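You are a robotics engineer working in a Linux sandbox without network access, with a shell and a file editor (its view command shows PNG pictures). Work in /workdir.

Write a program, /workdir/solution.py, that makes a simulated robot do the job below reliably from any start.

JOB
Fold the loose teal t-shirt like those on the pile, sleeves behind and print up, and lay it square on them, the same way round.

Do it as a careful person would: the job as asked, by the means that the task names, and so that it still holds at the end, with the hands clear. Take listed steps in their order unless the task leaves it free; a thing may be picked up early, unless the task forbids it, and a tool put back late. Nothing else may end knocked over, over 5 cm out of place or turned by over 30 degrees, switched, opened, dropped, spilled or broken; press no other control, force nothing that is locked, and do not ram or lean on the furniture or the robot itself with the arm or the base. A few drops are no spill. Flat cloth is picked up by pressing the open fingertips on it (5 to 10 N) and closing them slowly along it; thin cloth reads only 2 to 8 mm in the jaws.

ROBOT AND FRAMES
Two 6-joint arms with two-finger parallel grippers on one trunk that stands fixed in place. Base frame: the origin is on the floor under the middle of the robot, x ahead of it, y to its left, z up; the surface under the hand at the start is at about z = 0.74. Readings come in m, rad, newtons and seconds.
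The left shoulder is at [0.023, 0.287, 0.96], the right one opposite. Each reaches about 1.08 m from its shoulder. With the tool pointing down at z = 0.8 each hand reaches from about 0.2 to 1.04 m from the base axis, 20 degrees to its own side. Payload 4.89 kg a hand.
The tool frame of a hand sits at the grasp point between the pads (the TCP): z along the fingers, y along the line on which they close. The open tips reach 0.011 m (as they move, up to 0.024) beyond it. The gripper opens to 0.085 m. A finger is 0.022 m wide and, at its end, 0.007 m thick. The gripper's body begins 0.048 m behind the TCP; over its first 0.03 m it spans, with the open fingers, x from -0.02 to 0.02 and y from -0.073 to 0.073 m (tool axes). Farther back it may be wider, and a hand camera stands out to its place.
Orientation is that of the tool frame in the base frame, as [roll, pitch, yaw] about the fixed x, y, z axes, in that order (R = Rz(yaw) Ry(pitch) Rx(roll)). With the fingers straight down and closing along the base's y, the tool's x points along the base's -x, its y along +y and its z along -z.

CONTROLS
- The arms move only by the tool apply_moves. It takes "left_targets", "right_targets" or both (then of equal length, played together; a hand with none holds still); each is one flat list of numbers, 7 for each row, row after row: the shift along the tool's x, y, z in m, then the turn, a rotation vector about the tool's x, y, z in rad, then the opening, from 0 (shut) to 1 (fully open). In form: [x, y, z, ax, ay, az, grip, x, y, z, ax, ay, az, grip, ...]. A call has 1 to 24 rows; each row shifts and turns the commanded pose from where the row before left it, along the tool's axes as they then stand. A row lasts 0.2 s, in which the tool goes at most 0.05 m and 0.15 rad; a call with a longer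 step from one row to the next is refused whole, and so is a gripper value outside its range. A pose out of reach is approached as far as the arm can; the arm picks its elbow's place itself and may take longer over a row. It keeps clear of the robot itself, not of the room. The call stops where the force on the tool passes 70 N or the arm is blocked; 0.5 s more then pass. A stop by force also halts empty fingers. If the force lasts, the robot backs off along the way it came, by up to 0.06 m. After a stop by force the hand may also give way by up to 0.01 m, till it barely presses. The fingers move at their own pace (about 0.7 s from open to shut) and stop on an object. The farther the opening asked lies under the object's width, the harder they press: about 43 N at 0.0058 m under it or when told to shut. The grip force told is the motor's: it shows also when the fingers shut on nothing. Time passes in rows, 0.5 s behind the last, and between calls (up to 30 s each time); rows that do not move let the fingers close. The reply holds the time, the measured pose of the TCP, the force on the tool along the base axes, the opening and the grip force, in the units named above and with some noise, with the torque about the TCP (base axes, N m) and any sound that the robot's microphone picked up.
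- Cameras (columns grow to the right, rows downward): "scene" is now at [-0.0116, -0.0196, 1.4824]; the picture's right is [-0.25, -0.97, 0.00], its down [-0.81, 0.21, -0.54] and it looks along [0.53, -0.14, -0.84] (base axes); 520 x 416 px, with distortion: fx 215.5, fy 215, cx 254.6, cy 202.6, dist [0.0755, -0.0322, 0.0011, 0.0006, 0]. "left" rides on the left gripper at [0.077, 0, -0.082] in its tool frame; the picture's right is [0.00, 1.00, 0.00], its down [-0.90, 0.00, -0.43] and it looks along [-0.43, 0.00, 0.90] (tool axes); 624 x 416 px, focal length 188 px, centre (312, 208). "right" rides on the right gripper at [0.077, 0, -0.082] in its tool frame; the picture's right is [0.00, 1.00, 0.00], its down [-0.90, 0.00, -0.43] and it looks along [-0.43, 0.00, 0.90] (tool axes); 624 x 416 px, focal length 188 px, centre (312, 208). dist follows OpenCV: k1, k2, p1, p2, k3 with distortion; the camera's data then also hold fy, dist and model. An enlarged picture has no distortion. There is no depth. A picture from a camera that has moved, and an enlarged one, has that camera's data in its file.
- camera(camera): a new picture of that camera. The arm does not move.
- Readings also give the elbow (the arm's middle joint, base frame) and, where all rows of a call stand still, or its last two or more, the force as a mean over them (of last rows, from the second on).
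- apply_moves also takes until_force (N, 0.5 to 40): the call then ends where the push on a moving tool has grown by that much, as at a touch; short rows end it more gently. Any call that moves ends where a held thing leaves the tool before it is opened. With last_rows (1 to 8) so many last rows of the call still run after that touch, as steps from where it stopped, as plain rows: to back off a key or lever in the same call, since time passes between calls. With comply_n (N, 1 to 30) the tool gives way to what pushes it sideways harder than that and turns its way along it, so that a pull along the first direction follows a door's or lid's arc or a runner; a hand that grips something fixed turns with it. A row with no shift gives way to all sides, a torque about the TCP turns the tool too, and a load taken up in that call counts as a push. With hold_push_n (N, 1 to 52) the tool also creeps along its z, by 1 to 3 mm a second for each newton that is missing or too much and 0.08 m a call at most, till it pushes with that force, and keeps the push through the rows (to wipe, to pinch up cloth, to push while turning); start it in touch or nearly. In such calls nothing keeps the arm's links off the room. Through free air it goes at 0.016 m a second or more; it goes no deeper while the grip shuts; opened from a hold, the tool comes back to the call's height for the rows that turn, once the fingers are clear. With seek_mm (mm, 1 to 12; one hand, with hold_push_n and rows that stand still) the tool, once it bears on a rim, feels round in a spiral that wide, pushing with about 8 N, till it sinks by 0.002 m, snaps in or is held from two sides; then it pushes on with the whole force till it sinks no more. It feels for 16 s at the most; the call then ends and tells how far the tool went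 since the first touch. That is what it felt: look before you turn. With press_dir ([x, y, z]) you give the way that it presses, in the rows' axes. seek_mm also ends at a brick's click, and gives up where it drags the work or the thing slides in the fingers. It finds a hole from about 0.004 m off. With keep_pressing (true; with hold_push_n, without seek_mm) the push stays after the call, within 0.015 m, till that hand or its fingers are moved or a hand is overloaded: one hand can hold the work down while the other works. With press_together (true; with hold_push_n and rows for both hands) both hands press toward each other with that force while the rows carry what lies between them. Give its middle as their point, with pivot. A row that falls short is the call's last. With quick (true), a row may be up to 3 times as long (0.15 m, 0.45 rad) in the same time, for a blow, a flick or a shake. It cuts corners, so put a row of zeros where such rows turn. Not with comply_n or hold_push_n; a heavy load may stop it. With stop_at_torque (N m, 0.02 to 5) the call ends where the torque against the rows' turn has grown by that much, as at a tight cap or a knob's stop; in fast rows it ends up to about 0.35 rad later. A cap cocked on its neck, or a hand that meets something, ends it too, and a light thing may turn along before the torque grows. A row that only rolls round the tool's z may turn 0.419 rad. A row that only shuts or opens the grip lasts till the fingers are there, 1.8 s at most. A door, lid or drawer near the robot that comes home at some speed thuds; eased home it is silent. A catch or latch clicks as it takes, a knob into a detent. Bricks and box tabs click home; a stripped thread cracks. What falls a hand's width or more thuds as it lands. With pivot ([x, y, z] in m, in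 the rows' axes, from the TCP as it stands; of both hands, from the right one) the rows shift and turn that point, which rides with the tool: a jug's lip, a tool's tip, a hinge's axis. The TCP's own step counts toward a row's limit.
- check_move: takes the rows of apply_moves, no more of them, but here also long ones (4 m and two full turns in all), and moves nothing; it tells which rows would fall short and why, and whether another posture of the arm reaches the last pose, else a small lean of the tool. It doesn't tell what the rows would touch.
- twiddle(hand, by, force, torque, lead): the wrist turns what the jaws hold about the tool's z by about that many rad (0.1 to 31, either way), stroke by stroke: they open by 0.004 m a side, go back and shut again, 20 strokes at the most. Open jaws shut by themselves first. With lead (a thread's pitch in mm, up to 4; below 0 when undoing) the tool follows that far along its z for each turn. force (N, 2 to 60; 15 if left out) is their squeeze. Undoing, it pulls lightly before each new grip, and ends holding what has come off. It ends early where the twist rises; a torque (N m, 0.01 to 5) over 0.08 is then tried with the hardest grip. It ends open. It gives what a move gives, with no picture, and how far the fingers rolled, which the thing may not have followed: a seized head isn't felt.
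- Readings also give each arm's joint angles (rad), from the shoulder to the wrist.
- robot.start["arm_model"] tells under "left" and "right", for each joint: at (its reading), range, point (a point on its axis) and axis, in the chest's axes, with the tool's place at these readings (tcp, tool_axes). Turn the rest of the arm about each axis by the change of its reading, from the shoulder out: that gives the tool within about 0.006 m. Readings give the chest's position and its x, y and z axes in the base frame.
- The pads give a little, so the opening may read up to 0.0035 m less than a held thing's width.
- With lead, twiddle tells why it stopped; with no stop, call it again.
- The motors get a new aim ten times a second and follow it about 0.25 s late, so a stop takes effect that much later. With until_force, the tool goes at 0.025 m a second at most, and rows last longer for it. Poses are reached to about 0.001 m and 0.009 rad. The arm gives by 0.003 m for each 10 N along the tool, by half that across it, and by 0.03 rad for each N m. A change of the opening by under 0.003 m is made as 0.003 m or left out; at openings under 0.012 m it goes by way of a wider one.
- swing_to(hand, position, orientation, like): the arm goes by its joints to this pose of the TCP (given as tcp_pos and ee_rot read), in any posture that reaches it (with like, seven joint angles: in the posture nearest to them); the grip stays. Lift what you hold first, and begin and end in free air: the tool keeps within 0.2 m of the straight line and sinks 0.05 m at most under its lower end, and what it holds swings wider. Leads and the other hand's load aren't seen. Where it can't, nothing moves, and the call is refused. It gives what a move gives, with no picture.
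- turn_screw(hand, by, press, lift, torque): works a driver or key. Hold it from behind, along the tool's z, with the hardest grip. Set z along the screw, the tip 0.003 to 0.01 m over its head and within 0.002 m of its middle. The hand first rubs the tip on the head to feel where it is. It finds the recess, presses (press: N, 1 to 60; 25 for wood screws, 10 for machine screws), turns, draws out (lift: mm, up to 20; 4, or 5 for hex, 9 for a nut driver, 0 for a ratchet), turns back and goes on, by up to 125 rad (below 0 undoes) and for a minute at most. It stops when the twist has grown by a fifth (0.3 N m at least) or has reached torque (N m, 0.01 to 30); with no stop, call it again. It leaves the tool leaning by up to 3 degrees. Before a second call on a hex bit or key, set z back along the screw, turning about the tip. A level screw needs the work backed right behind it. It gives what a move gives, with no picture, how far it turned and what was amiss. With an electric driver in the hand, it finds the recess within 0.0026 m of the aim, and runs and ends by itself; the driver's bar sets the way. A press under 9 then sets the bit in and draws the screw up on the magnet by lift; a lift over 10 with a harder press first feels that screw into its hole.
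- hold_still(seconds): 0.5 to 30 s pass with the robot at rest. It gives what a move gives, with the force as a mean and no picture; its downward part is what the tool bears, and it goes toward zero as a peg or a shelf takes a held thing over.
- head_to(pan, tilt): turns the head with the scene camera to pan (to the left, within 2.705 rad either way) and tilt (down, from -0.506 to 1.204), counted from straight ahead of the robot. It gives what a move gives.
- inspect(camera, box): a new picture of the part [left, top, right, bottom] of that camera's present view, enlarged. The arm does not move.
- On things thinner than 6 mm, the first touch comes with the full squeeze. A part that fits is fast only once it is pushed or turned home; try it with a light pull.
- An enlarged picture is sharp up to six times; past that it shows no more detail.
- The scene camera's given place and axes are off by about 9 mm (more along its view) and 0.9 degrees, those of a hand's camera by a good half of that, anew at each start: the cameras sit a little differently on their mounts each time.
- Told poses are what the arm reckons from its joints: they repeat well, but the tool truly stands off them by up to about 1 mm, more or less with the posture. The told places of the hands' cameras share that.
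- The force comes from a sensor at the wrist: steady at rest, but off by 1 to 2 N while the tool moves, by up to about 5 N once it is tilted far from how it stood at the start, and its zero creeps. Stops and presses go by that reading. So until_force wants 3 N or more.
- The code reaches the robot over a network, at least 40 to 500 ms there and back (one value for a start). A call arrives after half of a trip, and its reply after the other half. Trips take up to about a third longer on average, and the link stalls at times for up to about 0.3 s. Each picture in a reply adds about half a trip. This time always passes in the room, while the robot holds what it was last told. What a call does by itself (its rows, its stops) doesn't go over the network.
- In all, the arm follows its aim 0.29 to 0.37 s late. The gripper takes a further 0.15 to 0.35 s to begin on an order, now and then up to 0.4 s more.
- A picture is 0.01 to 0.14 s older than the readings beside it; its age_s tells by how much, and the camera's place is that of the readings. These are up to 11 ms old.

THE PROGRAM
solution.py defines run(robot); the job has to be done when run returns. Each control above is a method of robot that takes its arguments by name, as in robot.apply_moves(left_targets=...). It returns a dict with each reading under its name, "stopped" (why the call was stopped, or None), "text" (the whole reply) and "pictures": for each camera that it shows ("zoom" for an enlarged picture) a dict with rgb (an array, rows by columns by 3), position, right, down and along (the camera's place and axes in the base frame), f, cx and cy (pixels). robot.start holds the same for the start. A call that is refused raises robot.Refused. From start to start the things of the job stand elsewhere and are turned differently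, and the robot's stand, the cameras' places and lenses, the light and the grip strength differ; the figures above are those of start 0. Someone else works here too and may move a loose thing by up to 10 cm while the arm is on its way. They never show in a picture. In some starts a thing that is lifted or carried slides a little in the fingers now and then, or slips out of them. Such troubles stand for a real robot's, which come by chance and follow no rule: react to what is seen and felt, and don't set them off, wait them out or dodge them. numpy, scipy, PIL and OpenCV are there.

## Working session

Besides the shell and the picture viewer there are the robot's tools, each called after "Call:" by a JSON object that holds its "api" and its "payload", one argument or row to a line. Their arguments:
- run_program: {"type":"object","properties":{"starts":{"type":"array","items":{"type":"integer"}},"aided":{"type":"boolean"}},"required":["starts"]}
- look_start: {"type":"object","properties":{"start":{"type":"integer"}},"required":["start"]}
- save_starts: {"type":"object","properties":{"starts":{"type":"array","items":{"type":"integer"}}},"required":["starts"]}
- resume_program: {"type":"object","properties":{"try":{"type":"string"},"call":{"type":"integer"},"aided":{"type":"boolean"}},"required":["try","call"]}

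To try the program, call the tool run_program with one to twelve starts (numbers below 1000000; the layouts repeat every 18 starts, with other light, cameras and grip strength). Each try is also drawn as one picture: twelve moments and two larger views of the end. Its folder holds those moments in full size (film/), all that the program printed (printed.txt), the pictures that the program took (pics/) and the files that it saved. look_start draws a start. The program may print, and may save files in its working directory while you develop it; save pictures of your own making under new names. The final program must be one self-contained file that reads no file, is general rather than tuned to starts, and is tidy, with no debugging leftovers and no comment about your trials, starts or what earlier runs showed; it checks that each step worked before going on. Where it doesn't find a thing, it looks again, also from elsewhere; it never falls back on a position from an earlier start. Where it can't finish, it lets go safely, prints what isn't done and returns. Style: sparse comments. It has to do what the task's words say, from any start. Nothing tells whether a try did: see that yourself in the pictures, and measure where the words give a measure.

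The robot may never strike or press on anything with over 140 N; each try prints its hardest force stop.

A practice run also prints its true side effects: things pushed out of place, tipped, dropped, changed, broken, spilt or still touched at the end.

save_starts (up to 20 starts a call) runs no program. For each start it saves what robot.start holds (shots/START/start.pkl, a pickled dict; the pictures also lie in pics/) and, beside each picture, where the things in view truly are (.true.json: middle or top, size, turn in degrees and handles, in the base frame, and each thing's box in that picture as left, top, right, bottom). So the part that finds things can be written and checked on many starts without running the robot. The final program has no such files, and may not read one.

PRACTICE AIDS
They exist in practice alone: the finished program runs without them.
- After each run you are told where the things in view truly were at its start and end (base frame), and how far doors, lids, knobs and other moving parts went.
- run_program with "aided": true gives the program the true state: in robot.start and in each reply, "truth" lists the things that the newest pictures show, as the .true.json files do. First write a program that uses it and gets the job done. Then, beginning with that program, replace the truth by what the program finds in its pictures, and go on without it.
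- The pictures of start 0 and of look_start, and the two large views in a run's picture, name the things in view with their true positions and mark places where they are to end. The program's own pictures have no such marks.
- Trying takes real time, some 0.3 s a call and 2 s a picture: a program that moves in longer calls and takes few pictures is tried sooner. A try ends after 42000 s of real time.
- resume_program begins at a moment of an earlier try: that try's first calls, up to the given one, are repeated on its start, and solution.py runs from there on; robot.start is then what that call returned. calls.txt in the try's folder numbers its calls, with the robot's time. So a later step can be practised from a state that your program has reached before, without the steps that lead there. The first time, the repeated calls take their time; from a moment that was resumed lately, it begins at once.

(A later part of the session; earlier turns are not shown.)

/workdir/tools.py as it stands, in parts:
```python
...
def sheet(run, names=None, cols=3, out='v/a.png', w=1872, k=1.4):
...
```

Call:
{"api": "run_program", "payload": {
  "starts": [4,6,12,1,7,3,13,17],
  "aided": true
}}

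```text
start 4: the program ran to its end; ended at 89 s after 65 calls; force stops 0; side effects: none; picture: runs/005_start4/film.png
truly, at the start (base frame, m): teal recital t-shirt middle [0.599, 0.026, 0.742], its own corners (two of the hem, then the upper outer ends) [[0.34, -0.157, 0.742], [0.339, 0.208, 0.743], [0.725, 0.301, 0.743], [0.726, -0.248, 0.743]], the middle of its top edge [0.823, 0.026, 0.742], 100% lying open; folded recital t-shirt middle [0.519, -0.468, 0.792], turned -93.0 degrees; folded recital t-shirt middle [0.521, -0.476, 0.771], turned -92.0 degrees; folded recital t-shirt middle [0.527, -0.472, 0.75], turned -94.0 degrees
truly, at the end (base frame, m): teal recital t-shirt middle [0.749, -0.212, 0.769], its own corners (two of the hem, then the upper outer ends) [[0.811, -0.099, 0.742], [0.706, -0.178, 0.741], [0.77, -0.328, 0.741], [0.82, -0.209, 0.741]], the middle of its top edge [0.734, -0.151, 0.756], 19% lying open; folded recital t-shirt middle [0.519, -0.468, 0.792], turned -93.0 degrees; folded recital t-shirt middle [0.521, -0.476, 0.771], turned -92.0 degrees; folded recital t-shirt middle [0.527, -0.472, 0.75], turned -94.0 degrees
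 [0.798, -0.103, 0.828]], 'lies_open': 0.14, 'neck': [0.842, -0.007, 0.817]}
[carried] t=71.7 real=1242 stop=stopped in row 2 (left hand): the arm was blocked (forearm on something outside); the commanded pose is now the measured one pics=[]
    left [0.6463, 0.2846, 0.9466] [3.133, 0.651, 1.554] F [0.6, 0.1, 0.0] w 0.0851 0.1
    right [0.8276, -0.0314, 1.0454] [-3.136, 0.002, -1.573] F [-0.3, 0.4, -0.4] w 0.0072 8.6
TRUTH {'name': 'teal recital t-shirt', 'centre': [0.824, -0.028, 0.889], 'corners': [[0.723, -0.031, 0.749], [0.809, -0.15, 0.945], [0.906, 0.023, 0.752], [0.767, 0.081, 0.841]], 'top_z': 1.039, 'own_corners': [[0.861, -0.103, 0.807], [0.893, 0.024, 0.742], [0.734, -0.018, 0.741], [0.796, -0.104, 0.835]], 'lies_open': 0.14, 'neck': [0.841, -0.009, 0.825]}
[laying] t=78.9 real=1413 stop=None pics=[]
    left [0.6461, 0.2847, 0.9467] [3.133, 0.651, 1.554] F [0.8, 0.2, 0.0] w 0.0851 0.0
    right [0.7573, -0.1649, 0.9941] [3.14, 0.002, -0.033] F [0.3, -0.8, 0.3] w 0.0068 6.4
[laid] t=80.6 real=1458 stop=None pics=[]
    left [0.646, 0.2847, 0.9468] [3.133, 0.651, 1.554] F [0.5, 0.1, 0.0] w 0.0851 0.0
    right [0.7414, -0.1845, 0.9913] [-3.14, 0.0, 0.061] F [0.3, 0.5, 0.3] w 0.0068 6.2
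TRUTH {'name': 'teal recital t-shirt', 'centre': [0.745, -0.191, 0.837], 'corners': [[0.652, -0.239, 0.775], [0.774, -0.333, 0.746], [0.862, -0.181, 0.889], [0.719, -0.11, 0.77]], 'top_z': 0.986, 'own_corners': [[0.801, -0.127, 0.754], [0.707, -0.178, 0.742], [0.767, -0.328, 0.741], [0.824, -0.2, 0.778]], 'lies_open': 0.14, 'neck': [0.729, -0.162, 0.77]}
[free] t=85.2 real=1566 stop=None pics=[]
    left [0.646, 0.2848, 0.9468] [3.133, 0.651, 1.554] F [0.4, 0.1, -0.1] w 0.0851 0.0
    right [0.7392, -0.1842, 0.9902] [3.136, 0.0, 0.066] F [0.4, 0.3, -0.8] w 0.0061 13.6
[end] t=87.0 real=1601 stop=None pics=[]
    left [0.646, 0.2848, 0.9468] [3.133, 0.651, 1.554] F [0.4, 0.3, 0.1] w 0.0851 0.1
    right [0.7383, -0.185, 0.9906] [3.136, 0.0, 0.066] F [0.8, 0.1, 0.2] w 0.042 0.1
TRUTH {'name': 'teal recital t-shirt', 'centre': [0.749, -0.212, 0.769], 'corners': [[0.646, -0.214, 0.76], [0.777, -0.332, 0.747], [0.86, -0.222, 0.743], [0.715, -0.104, 0.752]], 'top_z': 0.827, 'own_corners': [[0.811, -0.099, 0.742], [0.706, -0.178, 0.741], [0.77, -0.328, 0.741], [0.82, -0.209, 0.741]], 'lies_open': 0.19, 'neck': [0.734, -0.151, 0.756]}
final in pile frame [[0.114, 0.26, -0.042], [0.251, 0.149, -0.055], [0.328, 0.264, -0.059], [0.177, 0.374, -0.05], [0.198, 0.328, -0.046]]

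start 6: the program ran to its end; ended at 71 s after 68 calls; force stops 0; side effects: none; picture: runs/005_start6/film.png
truly, at the start (base frame, m): teal recital t-shirt middle [0.549, 0.077, 0.742], its own corners (two of the hem, then the upper outer ends) [[0.283, -0.097, 0.742], [0.296, 0.268, 0.743], [0.685, 0.347, 0.743], [0.667, -0.202, 0.743]], the middle of its top edge [0.773, 0.069, 0.742], 100% lying open; folded recital t-shirt middle [0.482, -0.454, 0.792], turned -120.0 degrees; folded recital t-shirt middle [0.48, -0.457, 0.771], turned -119.0 degrees; folded recital t-shirt middle [0.488, -0.455, 0.75], turned -122.0 degrees
truly, at the end (base frame, m): teal recital t-shirt middle [0.678, -0.307, 0.773], its own corners (two of the hem, then the upper outer ends) [[0.74, -0.182, 0.742], [0.613, -0.257, 0.741], [0.669, -0.339, 0.741], [0.724, -0.368, 0.741]], the middle of its top edge [0.679, -0.273, 0.742], 18% lying open; folded recital t-shirt middle [0.482, -0.454, 0.792], turned -120.0 degrees; folded recital t-shirt middle [0.48, -0.457, 0.771], turned -119.0 degrees; folded recital t-shirt middle [0.488, -0.455, 0.75], turned -122.0 degrees
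.678, -0.04, 0.898]], 'lies_open': 0.13, 'neck': [0.777, 0.004, 0.863]}
[carried] t=60.0 real=1167 stop=stopped in row 3 (left hand): the arm was blocked (forearm on something outside); the commanded pose is now the measured one pics=[]
    left [0.5981, 0.334, 0.9433] [3.122, 0.737, 1.525] F [0.0, -2.8, -0.9] w 0.085 0.0
    right [0.7605, -0.005, 1.1039] [-3.142, 0.004, -1.627] F [-0.1, -0.1, -0.6] w 0.0059 6.2
TRUTH {'name': 'teal recital t-shirt', 'centre': [0.756, 0.0, 0.936], 'corners': [[0.671, -0.055, 0.923], [0.84, -0.069, 0.882], [0.8, 0.067, 0.793], [0.679, 0.043, 0.866]], 'top_z': 1.1, 'own_corners': [[0.845, -0.062, 0.888], [0.793, 0.066, 0.784], [0.713, 0.002, 0.743], [0.685, -0.051, 0.895]], 'lies_open': 0.12, 'neck': [0.764, -0.011, 0.865]}
[laying] t=66.4 real=1329 stop=None pics=[]
    left [0.5989, 0.3343, 0.9446] [3.124, 0.737, 1.524] F [3.5, 0.4, 0.4] w 0.085 0.0
    right [0.6861, -0.2816, 1.0629] [3.136, 0.007, -0.107] F [0.1, -0.1, -0.2] w 0.0059 5.3
[laid] t=67.5 real=1356 stop=None pics=[]
    left [0.5989, 0.3343, 0.9446] [3.124, 0.737, 1.524] F [3.3, 0.3, 0.5] w 0.085 0.0
    right [0.6777, -0.2864, 1.0581] [3.128, 0.004, -0.077] F [0.5, 0.2, -0.2] w 0.0059 6.2
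TRUTH {'name': 'teal recital t-shirt', 'centre': [0.673, -0.298, 0.89], 'corners': [[0.602, -0.254, 0.747], [0.633, -0.382, 0.828], [0.717, -0.381, 0.874], [0.733, -0.206, 0.841]], 'top_z': 1.054, 'own_corners': [[0.733, -0.206, 0.841], [0.61, -0.259, 0.742], [0.67, -0.338, 0.741], [0.716, -0.367, 0.846]], 'lies_open': 0.13, 'neck': [0.684, -0.291, 0.819]}
[free] t=69.0 real=1398 stop=None pics=[]
    left [0.5989, 0.3343, 0.9446] [3.124, 0.737, 1.524] F [3.4, 0.5, 0.2] w 0.085 0.1
    right [0.675, -0.2866, 1.0562] [3.128, 0.004, -0.077] F [0.8, 0.2, -0.5] w 0.0059 5.3
[end] t=70.6 real=1431 stop=None pics=[]
    left [0.5989, 0.3343, 0.9446] [3.124, 0.737, 1.524] F [3.1, 0.2, 0.2] w 0.085 0.1
    right [0.6752, -0.2855, 1.0563] [3.124, 0.002, -0.071] F [0.6, 0.2, 0.0] w 0.0429 0.0
TRUTH {'name': 'teal recital t-shirt', 'centre': [0.678, -0.307, 0.773], 'corners': [[0.602, -0.236, 0.745], [0.602, -0.363, 0.791], [0.759, -0.379, 0.752], [0.74, -0.182, 0.742]], 'top_z': 0.842, 'own_corners': [[0.74, -0.182, 0.742], [0.613, -0.257, 0.741], [0.669, -0.339, 0.741], [0.724, -0.368, 0.741]], 'lies_open': 0.18, 'neck': [0.679, -0.273, 0.742]}
final in pile frame [[-0.005, 0.249, -0.057], [0.058, 0.139, -0.011], [0.202, 0.203, -0.05], [0.087, 0.365, -0.06], [0.08, 0.255, -0.06]]

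start 12: the program ran to its end; ended at 72 s after 65 calls; force stops 0; side effects: none; picture: runs/005_start12/film.png
truly, at the start (base frame, m): teal recital t-shirt middle [0.583, -0.043, 0.742], its own corners (two of the hem, then the upper outer ends) [[0.332, -0.236, 0.742], [0.316, 0.128, 0.743], [0.698, 0.237, 0.743], [0.722, -0.311, 0.743]], the middle of its top edge [0.807, -0.033, 0.742], 100% lying open; folded recital t-shirt middle [0.51, -0.444, 0.792], turned -69.0 degrees; folded recital t-shirt middle [0.516, -0.449, 0.771], turned -68.0 degrees; folded recital t-shirt middle [0.52, -0.439, 0.75], turned -71.0 degrees
truly, at the end (base frame, m): teal recital t-shirt middle [0.491, -0.464, 0.821], its own corners (two of the hem, then the upper outer ends) [[0.559, -0.362, 0.822], [0.633, -0.491, 0.804], [0.454, -0.459, 0.822], [0.494, -0.365, 0.803]], the middle of its top edge [0.562, -0.452, 0.834], 25% lying open; folded recital t-shirt middle [0.51, -0.444, 0.792], turned -69.0 degrees; folded recital t-shirt middle [0.516, -0.449, 0.771], turned -68.0 degrees; folded recital t-shirt middle [0.52, -0.439, 0.75], turned -71.0 degrees
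1.086, 'own_corners': [[0.835, -0.129, 0.857], [0.895, -0.01, 0.822], [0.83, -0.085, 0.998], [0.881, -0.186, 0.892]], 'lies_open': 0.13, 'neck': [0.831, -0.067, 0.888]}
[carried] t=61.9 real=1320 stop=None pics=[]
    left [0.5305, -0.0225, 0.9291] [3.14, 0.794, 1.574] F [1.1, -0.3, 0.5] w 0.0852 0.1
    right [0.6622, -0.386, 1.1004] [-3.14, 0.007, 1.939] F [0.5, -0.3, -0.4] w 0.0083 21.1
TRUTH {'name': 'teal recital t-shirt', 'centre': [0.659, -0.393, 0.981], 'corners': [[0.589, -0.315, 0.909], [0.622, -0.486, 0.821], [0.759, -0.417, 0.981], [0.666, -0.297, 1.03]], 'top_z': 1.104, 'own_corners': [[0.66, -0.345, 0.876], [0.628, -0.482, 0.812], [0.674, -0.388, 1.016], [0.583, -0.33, 0.904]], 'lies_open': 0.12, 'neck': [0.676, -0.406, 0.905]}
[laying] t=64.3 real=1397 stop=None pics=[]
    left [0.5305, -0.0223, 0.9291] [3.138, 0.796, 1.572] F [1.1, -0.4, 0.0] w 0.0852 0.1
    right [0.5378, -0.4332, 0.98] [3.138, 0.0, 1.942] F [0.0, -0.5, 0.2] w 0.0083 21.8
[laid] t=66.3 real=1471 stop=None pics=[]
    left [0.5305, -0.0223, 0.9291] [3.138, 0.796, 1.572] F [1.1, -0.5, -0.1] w 0.0852 0.0
    right [0.4146, -0.4796, 0.8401] [-3.14, -0.003, 1.935] F [2.5, 0.5, 1.9] w 0.0083 21.9
TRUTH {'name': 'teal recital t-shirt', 'centre': [0.492, -0.463, 0.823], 'corners': [[0.391, -0.388, 0.811], [0.531, -0.573, 0.826], [0.649, -0.487, 0.824], [0.437, -0.335, 0.795]], 'top_z': 0.872, 'own_corners': [[0.559, -0.368, 0.832], [0.633, -0.491, 0.804], [0.447, -0.461, 0.819], [0.494, -0.366, 0.804]], 'lies_open': 0.22, 'neck': [0.558, -0.456, 0.844]}
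[free] t=69.0 real=1557 stop=None pics=[]
    left [0.5304, -0.0223, 0.9291] [3.138, 0.796, 1.572] F [1.1, -0.4, 0.1] w 0.0852 0.1
    right [0.3865, -0.4919, 0.9355] [-3.14, -0.001, 1.935] F [-0.5, 0.5, -0.8] w 0.0405 0.0
[end] t=71.9 real=1579 stop=None pics=[]
    left [0.5305, -0.0222, 0.9292] [3.138, 0.796, 1.572] F [1.0, -0.1, 0.1] w 0.0852 0.0
    right [0.585, -0.4147, 1.0024] [3.139, 0.002, -2.774] F [-0.7, 0.0, -0.2] w 0.0852 0.0
TRUTH {'name': 'teal recital t-shirt', 'centre': [0.491, -0.464, 0.821], 'corners': [[0.367, -0.376, 0.83], [0.528, -0.579, 0.822], [0.65, -0.489, 0.823], [0.55, -0.349, 0.818]], 'top_z': 0.865, 'own_corners': [[0.559, -0.362, 0.822], [0.633, -0.491, 0.804], [0.454, -0.459, 0.822], [0.494, -0.365, 0.803]], 'lies_open': 0.25, 'neck': [0.562, -0.452, 0.834]}
final in pile frame [[-0.109, 0.115, 0.028], [-0.032, -0.132, 0.02], [0.115, -0.092, 0.021], [0.071, 0.074, 0.016], [0.046, -0.026, 0.032]]

start 1: the program ran to its end; ended at 63 s after 66 calls; force stops 0; side effects: none; picture: runs/005_start1/film.png
truly, at the start (base frame, m): teal recital t-shirt middle [0.57, 0.039, 0.742], its own corners (two of the hem, then the upper outer ends) [[0.292, -0.113, 0.742], [0.332, 0.249, 0.743], [0.727, 0.298, 0.743], [0.665, -0.248, 0.743]], the middle of its top edge [0.792, 0.014, 0.742], 100% lying open; folded recital t-shirt middle [0.504, -0.472, 0.792], turned -107.0 degrees; folded recital t-shirt middle [0.504, -0.484, 0.771], turned -105.0 degrees; folded recital t-shirt middle [0.511, -0.478, 0.75], turned -108.0 degrees
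truly, at the end (base frame, m): teal recital t-shirt middle [0.441, -0.219, 0.763], its own corners (two of the hem, then the upper outer ends) [[0.307, -0.169, 0.742], [0.416, -0.018, 0.764], [0.495, -0.21, 0.743], [0.537, -0.259, 0.741]], the middle of its top edge [0.496, -0.29, 0.798], 28% lying open; folded recital t-shirt middle [0.504, -0.472, 0.792], turned -107.0 degrees; folded recital t-shirt middle [0.504, -0.484, 0.771], turned -105.0 degrees; folded recital t-shirt middle [0.511, -0.478, 0.75], turned -108.0 degrees
, [0.569, -0.066, 0.89]], 'lies_open': 0.3, 'neck': [0.581, 0.013, 1.074]}
[carried] t=53.5 real=738 stop=stopped in row 2 (left hand): the arm was blocked (forearm on something outside); the commanded pose is now the measured one pics=[]
    left [0.65, 0.2955, 0.9456] [3.131, 0.63, 1.454] F [0.1, -0.3, -0.2] w 0.0853 0.0
    right [0.5565, 0.0049, 1.0979] [3.14, 0.002, -1.684] F [0.1, -0.3, -0.6] w 0.0032 38.9
TRUTH {'name': 'teal recital t-shirt', 'centre': [0.52, 0.012, 0.871], 'corners': [[0.406, 0.162, 0.747], [0.369, -0.116, 0.742], [0.636, -0.005, 0.92], [0.57, 0.102, 0.822]], 'top_z': 1.1, 'own_corners': [[0.369, -0.116, 0.742], [0.379, 0.11, 0.756], [0.626, 0.003, 0.797], [0.548, -0.067, 0.889]], 'lies_open': 0.29, 'neck': [0.574, 0.007, 1.071]}
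[laying] t=58.3 real=860 stop=None pics=[]
    left [0.6501, 0.296, 0.9461] [3.13, 0.629, 1.454] F [0.1, -0.8, 0.1] w 0.0853 0.1
    right [0.4343, -0.2487, 1.073] [3.13, 0.001, 0.022] F [0.5, 0.1, -0.5] w 0.0032 38.9
[laid] t=59.4 real=887 stop=None pics=[]
    left [0.6501, 0.296, 0.9461] [3.13, 0.629, 1.454] F [0.4, -0.9, 0.1] w 0.0853 0.2
    right [0.4343, -0.2488, 1.073] [3.13, 0.001, 0.022] F [0.6, -0.1, -0.3] w 0.0032 39.2
TRUTH {'name': 'teal recital t-shirt', 'centre': [0.442, -0.194, 0.857], 'corners': [[0.386, -0.013, 0.758], [0.426, -0.268, 0.894], [0.529, -0.268, 0.868], [0.474, -0.01, 0.747]], 'top_z': 1.075, 'own_corners': [[0.306, -0.169, 0.742], [0.419, -0.015, 0.761], [0.483, -0.203, 0.781], [0.529, -0.268, 0.868]], 'lies_open': 0.21, 'neck': [0.434, -0.232, 1.055]}
[free] t=61.4 real=951 stop=None pics=[]
    left [0.6501, 0.296, 0.9461] [3.13, 0.629, 1.454] F [0.4, -0.8, -0.1] w 0.0853 0.1
    right [0.4353, -0.2497, 1.0719] [3.13, 0.001, 0.022] F [0.2, 0.0, 0.6] w 0.0045 0.0
[end] t=63.0 real=979 stop=None pics=[]
    left [0.6501, 0.296, 0.9461] [3.13, 0.629, 1.454] F [0.6, -0.8, 0.1] w 0.0853 0.1
    right [0.4358, -0.2486, 1.0717] [3.123, 0.002, 0.031] F [0.2, -0.3, -0.1] w 0.0425 0.1
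TRUTH {'name': 'teal recital t-shirt', 'centre': [0.441, -0.219, 0.763], 'corners': [[0.379, -0.019, 0.756], [0.436, -0.35, 0.757], [0.544, -0.331, 0.765], [0.469, -0.008, 0.747]], 'top_z': 0.833, 'own_corners': [[0.307, -0.169, 0.742], [0.416, -0.018, 0.764], [0.495, -0.21, 0.743], [0.537, -0.259, 0.741]], 'lies_open': 0.28, 'neck': [0.496, -0.29, 0.798]}
final in pile frame [[-0.252, 0.397, -0.046], [-0.101, 0.097, -0.045], [-0.003, 0.147, -0.037], [-0.169, 0.433, -0.055], [-0.061, 0.172, -0.004]]

start 7: the program ran to its end; ended at 71 s after 64 calls; force stops 0; side effects: none; picture: runs/005_start7/film.png
truly, at the start (base frame, m): teal recital t-shirt middle [0.627, -0.046, 0.742], its own corners (two of the hem, then the upper outer ends) [[0.353, -0.206, 0.742], [0.383, 0.158, 0.743], [0.776, 0.217, 0.743], [0.73, -0.33, 0.743]], the middle of its top edge [0.85, -0.064, 0.742], 100% lying open; folded recital t-shirt middle [0.493, -0.503, 0.792], turned -67.0 degrees; folded recital t-shirt middle [0.499, -0.509, 0.771], turned -66.0 degrees; folded recital t-shirt middle [0.502, -0.5, 0.75], turned -69.0 degrees
truly, at the end (base frame, m): teal recital t-shirt middle [0.498, -0.463, 0.811], its own corners (two of the hem, then the upper outer ends) [[0.434, -0.403, 0.8], [0.457, -0.536, 0.804], [0.508, -0.384, 0.822], [0.503, -0.367, 0.741]], the middle of its top edge [0.456, -0.346, 0.76], 23% lying open; folded recital t-shirt middle [0.493, -0.503, 0.792], turned -67.0 degrees; folded recital t-shirt middle [0.499, -0.509, 0.771], turned -66.0 degrees; folded recital t-shirt middle [0.502, -0.5, 0.75], turned -69.0 degrees
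_open': 0.13, 'neck': [0.546, -0.146, 0.776]}
[carried] t=58.9 real=1191 stop=stopped in row 2 (left hand): the arm was blocked (forearm on something outside); the commanded pose is now the measured one pics=[]
    left [0.6951, 0.2148, 0.9435] [3.123, 0.653, 1.472] F [1.5, 2.3, -1.4] w 0.0851 0.0
    right [0.53, -0.1945, 1.0631] [-3.137, 0.002, 3.054] F [-0.1, -0.5, -1.1] w 0.0073 12.4
TRUTH {'name': 'teal recital t-shirt', 'centre': [0.542, -0.199, 0.908], 'corners': [[0.455, -0.147, 0.922], [0.457, -0.262, 0.91], [0.632, -0.26, 0.757], [0.612, -0.127, 0.782]], 'top_z': 1.062, 'own_corners': [[0.503, -0.236, 0.813], [0.458, -0.214, 0.923], [0.594, -0.175, 0.846], [0.543, -0.299, 0.741]], 'lies_open': 0.13, 'neck': [0.549, -0.148, 0.775]}
[laying] t=62.6 real=1307 stop=None pics=[]
    left [0.6951, 0.2148, 0.9436] [3.123, 0.653, 1.472] F [1.4, 2.3, -1.5] w 0.0851 0.1
    right [0.4814, -0.4759, 0.9632] [-3.141, -0.003, -2.742] F [0.1, -0.1, 0.0] w 0.0073 13.0
[laid] t=64.8 real=1385 stop=None pics=[]
    left [0.6951, 0.2148, 0.9437] [3.123, 0.653, 1.472] F [1.3, 2.5, -1.3] w 0.0851 0.1
    right [0.5279, -0.5828, 0.8389] [3.142, 0.004, -2.733] F [-0.5, 0.8, 0.7] w 0.0073 12.1
TRUTH {'name': 'teal recital t-shirt', 'centre': [0.498, -0.463, 0.811], 'corners': [[0.436, -0.577, 0.804], [0.55, -0.582, 0.807], [0.583, -0.327, 0.749], [0.441, -0.331, 0.742]], 'top_z': 0.852, 'own_corners': [[0.434, -0.404, 0.8], [0.457, -0.535, 0.804], [0.509, -0.385, 0.822], [0.503, -0.366, 0.741]], 'lies_open': 0.22, 'neck': [0.455, -0.342, 0.766]}
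[free] t=67.9 real=1500 stop=None pics=[]
    left [0.6951, 0.2148, 0.9436] [3.122, 0.654, 1.471] F [1.2, 2.4, -1.6] w 0.0851 0.1
    right [0.5384, -0.6107, 0.9365] [-3.14, 0.0, -2.744] F [-0.1, -0.1, -0.1] w 0.0403 0.0
[end] t=70.2 real=1516 stop=None pics=[]
    left [0.6951, 0.2148, 0.9436] [3.122, 0.653, 1.471] F [1.3, 2.3, -1.2] w 0.0851 0.0
    right [0.5674, -0.4718, 1.0026] [-3.138, -0.002, -2.744] F [-0.3, -0.1, -0.2] w 0.0848 0.1
TRUTH {'name': 'teal recital t-shirt', 'centre': [0.498, -0.463, 0.811], 'corners': [[0.405, -0.539, 0.822], [0.545, -0.596, 0.83], [0.583, -0.327, 0.748], [0.441, -0.332, 0.742]], 'top_z': 0.852, 'own_corners': [[0.434, -0.403, 0.8], [0.457, -0.536, 0.804], [0.508, -0.384, 0.822], [0.503, -0.367, 0.741]], 'lies_open': 0.23, 'neck': [0.456, -0.346, 0.76]}
final in pile frame [[-0.095, 0.001, 0.02], [0.012, -0.106, 0.028], [0.152, 0.127, -0.054], [0.019, 0.178, -0.06], [0.027, 0.159, -0.042]]

start 3: the program ran to its end; ended at 90 s after 65 calls; force stops 0; side effects: none; picture: runs/005_start3/film.png
truly, at the start (base frame, m): teal recital t-shirt middle [0.518, -0.027, 0.742], its own corners (two of the hem, then the upper outer ends) [[0.266, -0.219, 0.742], [0.252, 0.146, 0.743], [0.634, 0.252, 0.743], [0.655, -0.296, 0.743]], the middle of its top edge [0.742, -0.018, 0.742], 100% lying open; folded recital t-shirt middle [0.389, -0.459, 0.792], turned -91.0 degrees; folded recital t-shirt middle [0.392, -0.465, 0.771], turned -90.0 degrees; folded recital t-shirt middle [0.396, -0.461, 0.75], turned -92.0 degrees
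truly, at the end (base frame, m): teal recital t-shirt middle [0.431, -0.47, 0.817], its own corners (two of the hem, then the upper outer ends) [[0.514, -0.415, 0.801], [0.51, -0.57, 0.763], [0.559, -0.428, 0.742], [0.503, -0.364, 0.801]], the middle of its top edge [0.495, -0.495, 0.807], 25% lying open; folded recital t-shirt middle [0.389, -0.459, 0.792], turned -91.0 degrees; folded recital t-shirt middle [0.392, -0.465, 0.771], turned -90.0 degrees; folded recital t-shirt middle [0.396, -0.461, 0.75], turned -92.0 degrees
 1.089, 'own_corners': [[0.765, -0.094, 0.831], [0.75, 0.005, 0.777], [0.701, -0.119, 0.767], [0.75, -0.158, 0.851]], 'lies_open': 0.12, 'neck': [0.759, -0.04, 0.85]}
[carried] t=75.0 real=1408 stop=None pics=[]
    left [0.4084, -0.039, 0.9297] [3.14, 0.794, 1.566] F [-2.9, -3.7, -0.8] w 0.0852 0.0
    right [0.5497, -0.4614, 1.1003] [-3.142, 0.003, 1.552] F [0.5, 0.3, -0.9] w 0.0032 38.8
TRUTH {'name': 'teal recital t-shirt', 'centre': [0.556, -0.466, 0.929], 'corners': [[0.464, -0.529, 0.852], [0.665, -0.503, 0.905], [0.662, -0.492, 0.905], [0.527, -0.363, 0.961]], 'top_z': 1.095, 'own_corners': [[0.537, -0.437, 0.835], [0.53, -0.538, 0.781], [0.601, -0.428, 0.77], [0.561, -0.378, 0.855]], 'lies_open': 0.11, 'neck': [0.535, -0.489, 0.854]}
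[laying] t=78.9 real=1508 stop=None pics=[]
    left [0.4084, -0.0387, 0.9296] [3.14, 0.796, 1.566] F [-3.5, -3.1, -1.3] w 0.0852 0.0
    right [0.4189, -0.4591, 0.9799] [-3.142, 0.003, 1.553] F [0.7, 0.3, 0.0] w 0.0032 39.4
[laid] t=81.4 real=1576 stop=None pics=[]
    left [0.4085, -0.0387, 0.9296] [3.14, 0.796, 1.566] F [-3.2, -3.2, -1.3] w 0.0852 0.0
    right [0.2913, -0.457, 0.8438] [3.138, -0.005, 1.555] F [1.0, 0.0, 0.5] w 0.0032 38.5
TRUTH {'name': 'teal recital t-shirt', 'centre': [0.428, -0.47, 0.817], 'corners': [[0.29, -0.486, 0.83], [0.5, -0.581, 0.802], [0.569, -0.437, 0.761], [0.359, -0.367, 0.808]], 'top_z': 0.855, 'own_corners': [[0.513, -0.416, 0.803], [0.513, -0.57, 0.766], [0.561, -0.428, 0.748], [0.503, -0.365, 0.803]], 'lies_open': 0.25, 'neck': [0.494, -0.495, 0.806]}
[free] t=84.8 real=1667 stop=None pics=[]
    left [0.4085, -0.0387, 0.9296] [3.14, 0.796, 1.566] F [-3.3, -3.3, -1.2] w 0.0852 0.0
    right [0.2898, -0.4568, 0.8422] [3.14, -0.005, 1.555] F [0.4, 0.1, 0.0] w 0.0404 0.0
[end] t=87.9 real=1719 stop=None pics=[]
    left [0.4085, -0.0387, 0.9296] [3.14, 0.796, 1.566] F [-3.3, -3.2, -1.6] w 0.0852 0.0
    right [0.4695, -0.4601, 1.0017] [-3.136, -0.002, 3.117] F [-0.3, -0.1, -0.7] w 0.0852 0.1
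TRUTH {'name': 'teal recital t-shirt', 'centre': [0.431, -0.47, 0.817], 'corners': [[0.285, -0.465, 0.83], [0.5, -0.582, 0.799], [0.568, -0.437, 0.754], [0.362, -0.363, 0.812]], 'top_z': 0.855, 'own_corners': [[0.514, -0.415, 0.801], [0.51, -0.57, 0.763], [0.559, -0.428, 0.742], [0.503, -0.364, 0.801]], 'lies_open': 0.25, 'neck': [0.495, -0.495, 0.807]}
final in pile frame [[-0.104, -0.008, 0.028], [0.113, -0.121, -0.003], [0.179, 0.025, -0.048], [-0.029, 0.096, 0.01], [0.107, -0.034, 0.005]]

start 13: the program ran to its end; ended at 80 s after 68 calls; force stops 0; side effects: none; picture: runs/005_start13/film.png
truly, at the start (base frame, m): teal recital t-shirt middle [0.601, -0.009, 0.742], its own corners (two of the hem, then the upper outer ends) [[0.363, -0.219, 0.742], [0.323, 0.143, 0.742], [0.696, 0.278, 0.743], [0.758, -0.267, 0.743]], the middle of its top edge [0.824, 0.016, 0.742], 100% lying open; folded recital t-shirt middle [0.471, -0.506, 0.792], turned -91.0 degrees; folded recital t-shirt middle [0.474, -0.513, 0.771], turned -90.0 degrees; folded recital t-shirt middle [0.479, -0.509, 0.75], turned -93.0 degrees
truly, at the end (base frame, m): teal recital t-shirt middle [0.721, -0.221, 0.778], its own corners (two of the hem, then the upper outer ends) [[0.752, -0.254, 0.742], [0.647, -0.189, 0.742], [0.724, -0.183, 0.784], [0.802, -0.204, 0.741]], the middle of its top edge [0.717, -0.189, 0.742], 17% lying open; folded recital t-shirt middle [0.471, -0.506, 0.792], turned -91.0 degrees
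'lies_open': 0.13, 'neck': [0.857, -0.035, 0.83]}
[carried] t=66.3 real=1223 stop=stopped in row 2 (left hand): the arm was blocked (forearm on something outside); the commanded pose is now the measured one pics=[]
    left [0.6227, 0.2412, 0.9533] [3.126, 0.578, 1.641] F [-0.4, -0.5, -0.5] w 0.0851 0.0
    right [0.8197, -0.0435, 1.0725] [-3.138, 0.007, -1.463] F [0.0, 0.1, -0.8] w 0.0037 21.8
TRUTH {'name': 'teal recital t-shirt', 'centre': [0.816, -0.039, 0.924], 'corners': [[0.728, -0.044, 0.956], [0.837, -0.16, 0.944], [0.898, -0.05, 0.849], [0.833, 0.063, 0.772]], 'top_z': 1.068, 'own_corners': [[0.796, -0.079, 0.829], [0.826, 0.059, 0.763], [0.856, -0.052, 0.958], [0.839, -0.129, 0.835]], 'lies_open': 0.13, 'neck': [0.854, -0.038, 0.836]}
[laying] t=72.9 real=1390 stop=None pics=[]
    left [0.6229, 0.2413, 0.9534] [3.124, 0.578, 1.639] F [-0.4, -0.3, -0.4] w 0.0851 0.0
    right [0.7332, -0.1959, 1.0207] [3.137, 0.003, -0.044] F [0.0, 0.1, -0.2] w 0.0037 21.8
[laid] t=74.2 real=1425 stop=None pics=[]
    left [0.6229, 0.2413, 0.9535] [3.124, 0.578, 1.639] F [-0.2, -0.6, -0.6] w 0.0851 0.2
    right [0.7191, -0.212, 1.017] [3.138, 0.004, 0.031] F [0.5, 0.3, -0.7] w 0.0037 22.5
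TRUTH {'name': 'teal recital t-shirt', 'centre': [0.714, -0.212, 0.865], 'corners': [[0.613, -0.187, 0.741], [0.709, -0.296, 0.886], [0.827, -0.185, 0.884], [0.656, -0.137, 0.748]], 'top_z': 1.011, 'own_corners': [[0.75, -0.252, 0.776], [0.649, -0.19, 0.742], [0.737, -0.184, 0.898], [0.796, -0.195, 0.776]], 'lies_open': 0.13, 'neck': [0.722, -0.185, 0.777]}
[free] t=77.1 real=1490 stop=None pics=[]
    left [0.6229, 0.2413, 0.9534] [3.124, 0.578, 1.639] F [-0.7, -0.3, -0.5] w 0.0851 0.0
    right [0.7169, -0.2118, 1.0162] [3.13, 0.005, 0.032] F [0.2, 0.3, 0.2] w 0.003 0.1
[end] t=78.8 real=1509 stop=None pics=[]
    left [0.6229, 0.2413, 0.9534] [3.124, 0.578, 1.639] F [-0.7, -0.4, -0.5] w 0.0851 0.1
    right [0.7158, -0.2126, 1.016] [3.13, 0.004, 0.032] F [0.5, 0.4, 0.2] w 0.0422 0.0
TRUTH {'name': 'teal recital t-shirt', 'centre': [0.721, -0.221, 0.778], 'corners': [[0.611, -0.186, 0.741], [0.702, -0.318, 0.753], [0.83, -0.203, 0.751], [0.682, -0.125, 0.748]], 'top_z': 0.865, 'own_corners': [[0.752, -0.254, 0.742], [0.647, -0.189, 0.742], [0.724, -0.183, 0.784], [0.802, -0.204, 0.741]], 'lies_open': 0.17, 'neck': [0.717, -0.189, 0.742]}
final in pile frame [[0.134, 0.322, -0.061], [0.228, 0.192, -0.049], [0.354, 0.309, -0.051], [0.204, 0.385, -0.054], [0.24, 0.321, -0.06]]

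start 17: the program ran to its end; ended at 74 s after 66 calls; force stops 0; side effects: none; picture: runs/005_start17/film.png
truly, at the start (base frame, m): teal recital t-shirt middle [0.554, 0.126, 0.742], its own corners (two of the hem, then the upper outer ends) [[0.33, -0.1, 0.742], [0.266, 0.26, 0.742], [0.631, 0.418, 0.743], [0.727, -0.122, 0.743]], the middle of its top edge [0.774, 0.165, 0.742], 100% lying open; folded recital t-shirt middle [0.536, -0.353, 0.792], turned -84.0 degrees; folded recital t-shirt middle [0.543, -0.354, 0.771], turned -83.0 degrees; folded recital t-shirt middle [0.548, -0.349, 0.75], turned -85.0 degrees
truly, at the end (base frame, m): teal recital t-shirt middle [0.714, -0.065, 0.773], its own corners (two of the hem, then the upper outer ends) [[0.73, -0.017, 0.742], [0.645, -0.047, 0.741], [0.723, -0.055, 0.78], [0.782, 0.007, 0.741]], the middle of its top edge [0.689, -0.072, 0.742], 17% lying open; folded recital t-shirt middle [0.536, -0.353, 0.792], turned -84.0 degrees; folded recital t-shirt middle [0.543, -0.354, 0.771], turned -83.0 degrees; folded recital t-shirt middle [0.548, -0.349, 0.75], turned -85.0 degrees
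742]], 'top_z': 1.001, 'own_corners': [[0.786, 0.088, 0.773], [0.757, 0.232, 0.742], [0.78, 0.097, 0.907], [0.799, 0.007, 0.804]], 'lies_open': 0.13, 'neck': [0.735, 0.115, 0.791]}
[carried] t=63.4 real=1473 stop=None pics=[]
    left [0.5458, 0.3952, 0.936] [-3.138, 0.754, 1.686] F [-4.3, 1.2, -0.3] w 0.0851 0.0
    right [0.7567, 0.1068, 1.0114] [-3.136, -0.005, -1.417] F [0.4, -0.5, -0.7] w 0.0076 11.3
TRUTH {'name': 'teal recital t-shirt', 'centre': [0.756, 0.112, 0.886], 'corners': [[0.715, 0.22, 0.76], [0.732, 0.0, 0.906], [0.813, 0.018, 0.824], [0.753, 0.242, 0.742]], 'top_z': 1.011, 'own_corners': [[0.784, 0.085, 0.782], [0.757, 0.232, 0.742], [0.779, 0.096, 0.917], [0.794, 0.005, 0.814]], 'lies_open': 0.13, 'neck': [0.734, 0.115, 0.801]}
[laying] t=68.9 real=1605 stop=None pics=[]
    left [0.5453, 0.3953, 0.9365] [-3.14, 0.754, 1.686] F [-4.4, 1.3, -0.9] w 0.0851 0.0
    right [0.7129, -0.0326, 0.9765] [-3.142, -0.006, 0.157] F [1.3, -0.4, 0.5] w 0.0073 10.6
[laid] t=70.1 real=1633 stop=None pics=[]
    left [0.5455, 0.3947, 0.9364] [-3.138, 0.754, 1.686] F [-4.9, 0.8, -1.4] w 0.0851 0.1
    right [0.7004, -0.0543, 0.9757] [3.133, -0.007, 0.255] F [0.9, -0.1, -1.0] w 0.0073 10.6
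TRUTH {'name': 'teal recital t-shirt', 'centre': [0.697, -0.053, 0.849], 'corners': [[0.604, -0.06, 0.748], [0.688, -0.139, 0.852], [0.812, -0.057, 0.874], [0.763, 0.015, 0.791]], 'top_z': 0.975, 'own_corners': [[0.722, -0.028, 0.747], [0.646, -0.047, 0.741], [0.711, -0.038, 0.879], [0.791, -0.004, 0.778]], 'lies_open': 0.12, 'neck': [0.697, -0.082, 0.764]}
[free] t=72.2 real=1674 stop=None pics=[]
    left [0.5453, 0.395, 0.9365] [-3.138, 0.754, 1.686] F [-4.8, 0.7, -1.7] w 0.0851 0.0
    right [0.6976, -0.056, 0.9748] [3.133, -0.005, 0.253] F [0.3, 0.0, -0.8] w 0.0067 19.3
[end] t=73.7 real=1698 stop=None pics=[]
    left [0.5453, 0.395, 0.9365] [-3.14, 0.754, 1.686] F [-5.0, 0.5, -1.7] w 0.0851 0.1
    right [0.6976, -0.056, 0.9749] [3.133, -0.005, 0.262] F [0.2, -0.5, 0.7] w 0.0428 0.1
TRUTH {'name': 'teal recital t-shirt', 'centre': [0.714, -0.065, 0.773], 'corners': [[0.6, -0.079, 0.746], [0.7, -0.168, 0.766], [0.831, 0.003, 0.742], [0.678, 0.021, 0.745]], 'top_z': 0.836, 'own_corners': [[0.73, -0.017, 0.742], [0.645, -0.047, 0.741], [0.723, -0.055, 0.78], [0.782, 0.007, 0.741]], 'lies_open': 0.17, 'neck': [0.689, -0.072, 0.742]}
final in pile frame [[0.092, 0.266, -0.056], [0.182, 0.167, -0.036], [0.331, 0.323, -0.06], [0.18, 0.357, -0.057], [0.182, 0.263, -0.06]]
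```

```bash
cd /workdir; ls runs/005_start12/pics/*.png | xargs -n1 basename | tr '\n' ' '; grep -h "strip\|packet\|VARIANT" runs/005_start*/printed.txt; python3 -c "
from tools import *
fs=sorted(glob.glob('runs/005_start12/pics/*.png'))
fs=[os.path.basename(f) for f in fs if 'scene' not in f]
sheet('005_start12',fs[8:][:21],cols=4,w=2000)"
```

```text
000_left.png 000_right.png 000_scene.png 002_left.png 003_right.png 004_zoom.png 005_scene.png 022_left.png 023_right.png 025_zoom.png 026_scene.png 036_left.png 037_right.png 038_zoom.png 039_scene.png 046_left.png 047_right.png 048_zoom.png 051_left.png 052_right.png 053_zoom.png 054_scene.png 058_left.png 059_right.png 060_zoom.png 061_scene.png 063_left.png 065_left.png 066_right.png 067_zoom.png 068_scene.png 072_left.png 073_right.png 074_zoom.png 075_scene.png VARIANT a open
strip [[0.002, -0.178], [0.388, -0.267], [0.472, 0.111], [-0.001, 0.109]]
packet [[0.002, -0.178], [0.388, -0.267], [0.472, 0.111], [-0.001, 0.109]]
VARIANT c f70
strip [[-0.001, 0.11], [-0.001, -0.179], [0.386, -0.271], [0.471, 0.109]]
packet [[0.259, 0.104], [0.271, -0.215], [0.497, -0.167], [0.464, 0.109]]
VARIANT d scoop55
strip [[0.0, 0.109], [-0.002, -0.179], [0.385, -0.272], [0.475, 0.099]]
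packet [[0.261, 0.102], [0.271, -0.216], [0.501, -0.154], [0.495, 0.073]]
VARIANT d f50s
strip [[0.001, 0.108], [-0.001, -0.179], [0.386, -0.271], [0.475, 0.098]]
packet [[0.255, 0.104], [0.271, -0.214], [0.502, -0.156], [0.47, 0.099]]
VARIANT c f40
strip [[-0.002, 0.107], [-0.001, -0.18], [0.386, -0.271], [0.472, 0.11]]
packet [[0.263, 0.111], [0.271, -0.217], [0.511, -0.158], [0.466, 0.108]]
VARIANT a f50
strip [[-0.0, 0.111], [-0.001, -0.177], [0.386, -0.269], [0.472, 0.109]]
packet [[0.265, 0.104], [0.273, -0.215], [0.504, -0.162], [0.503, 0.072]]
VARIANT b scoop40
strip [[0.001, -0.175], [0.387, -0.268], [0.496, 0.06], [0.008, 0.093]]
packet [[0.274, -0.214], [0.383, -0.271], [0.496, 0.058], [0.26, 0.076]]
VARIANT b side
strip [[0.001, -0.174], [0.386, -0.268], [0.496, 0.059], [0.009, 0.091]]
packet [[0.113, -0.176], [0.385, -0.271], [0.497, 0.058], [0.0, 0.043]]
```

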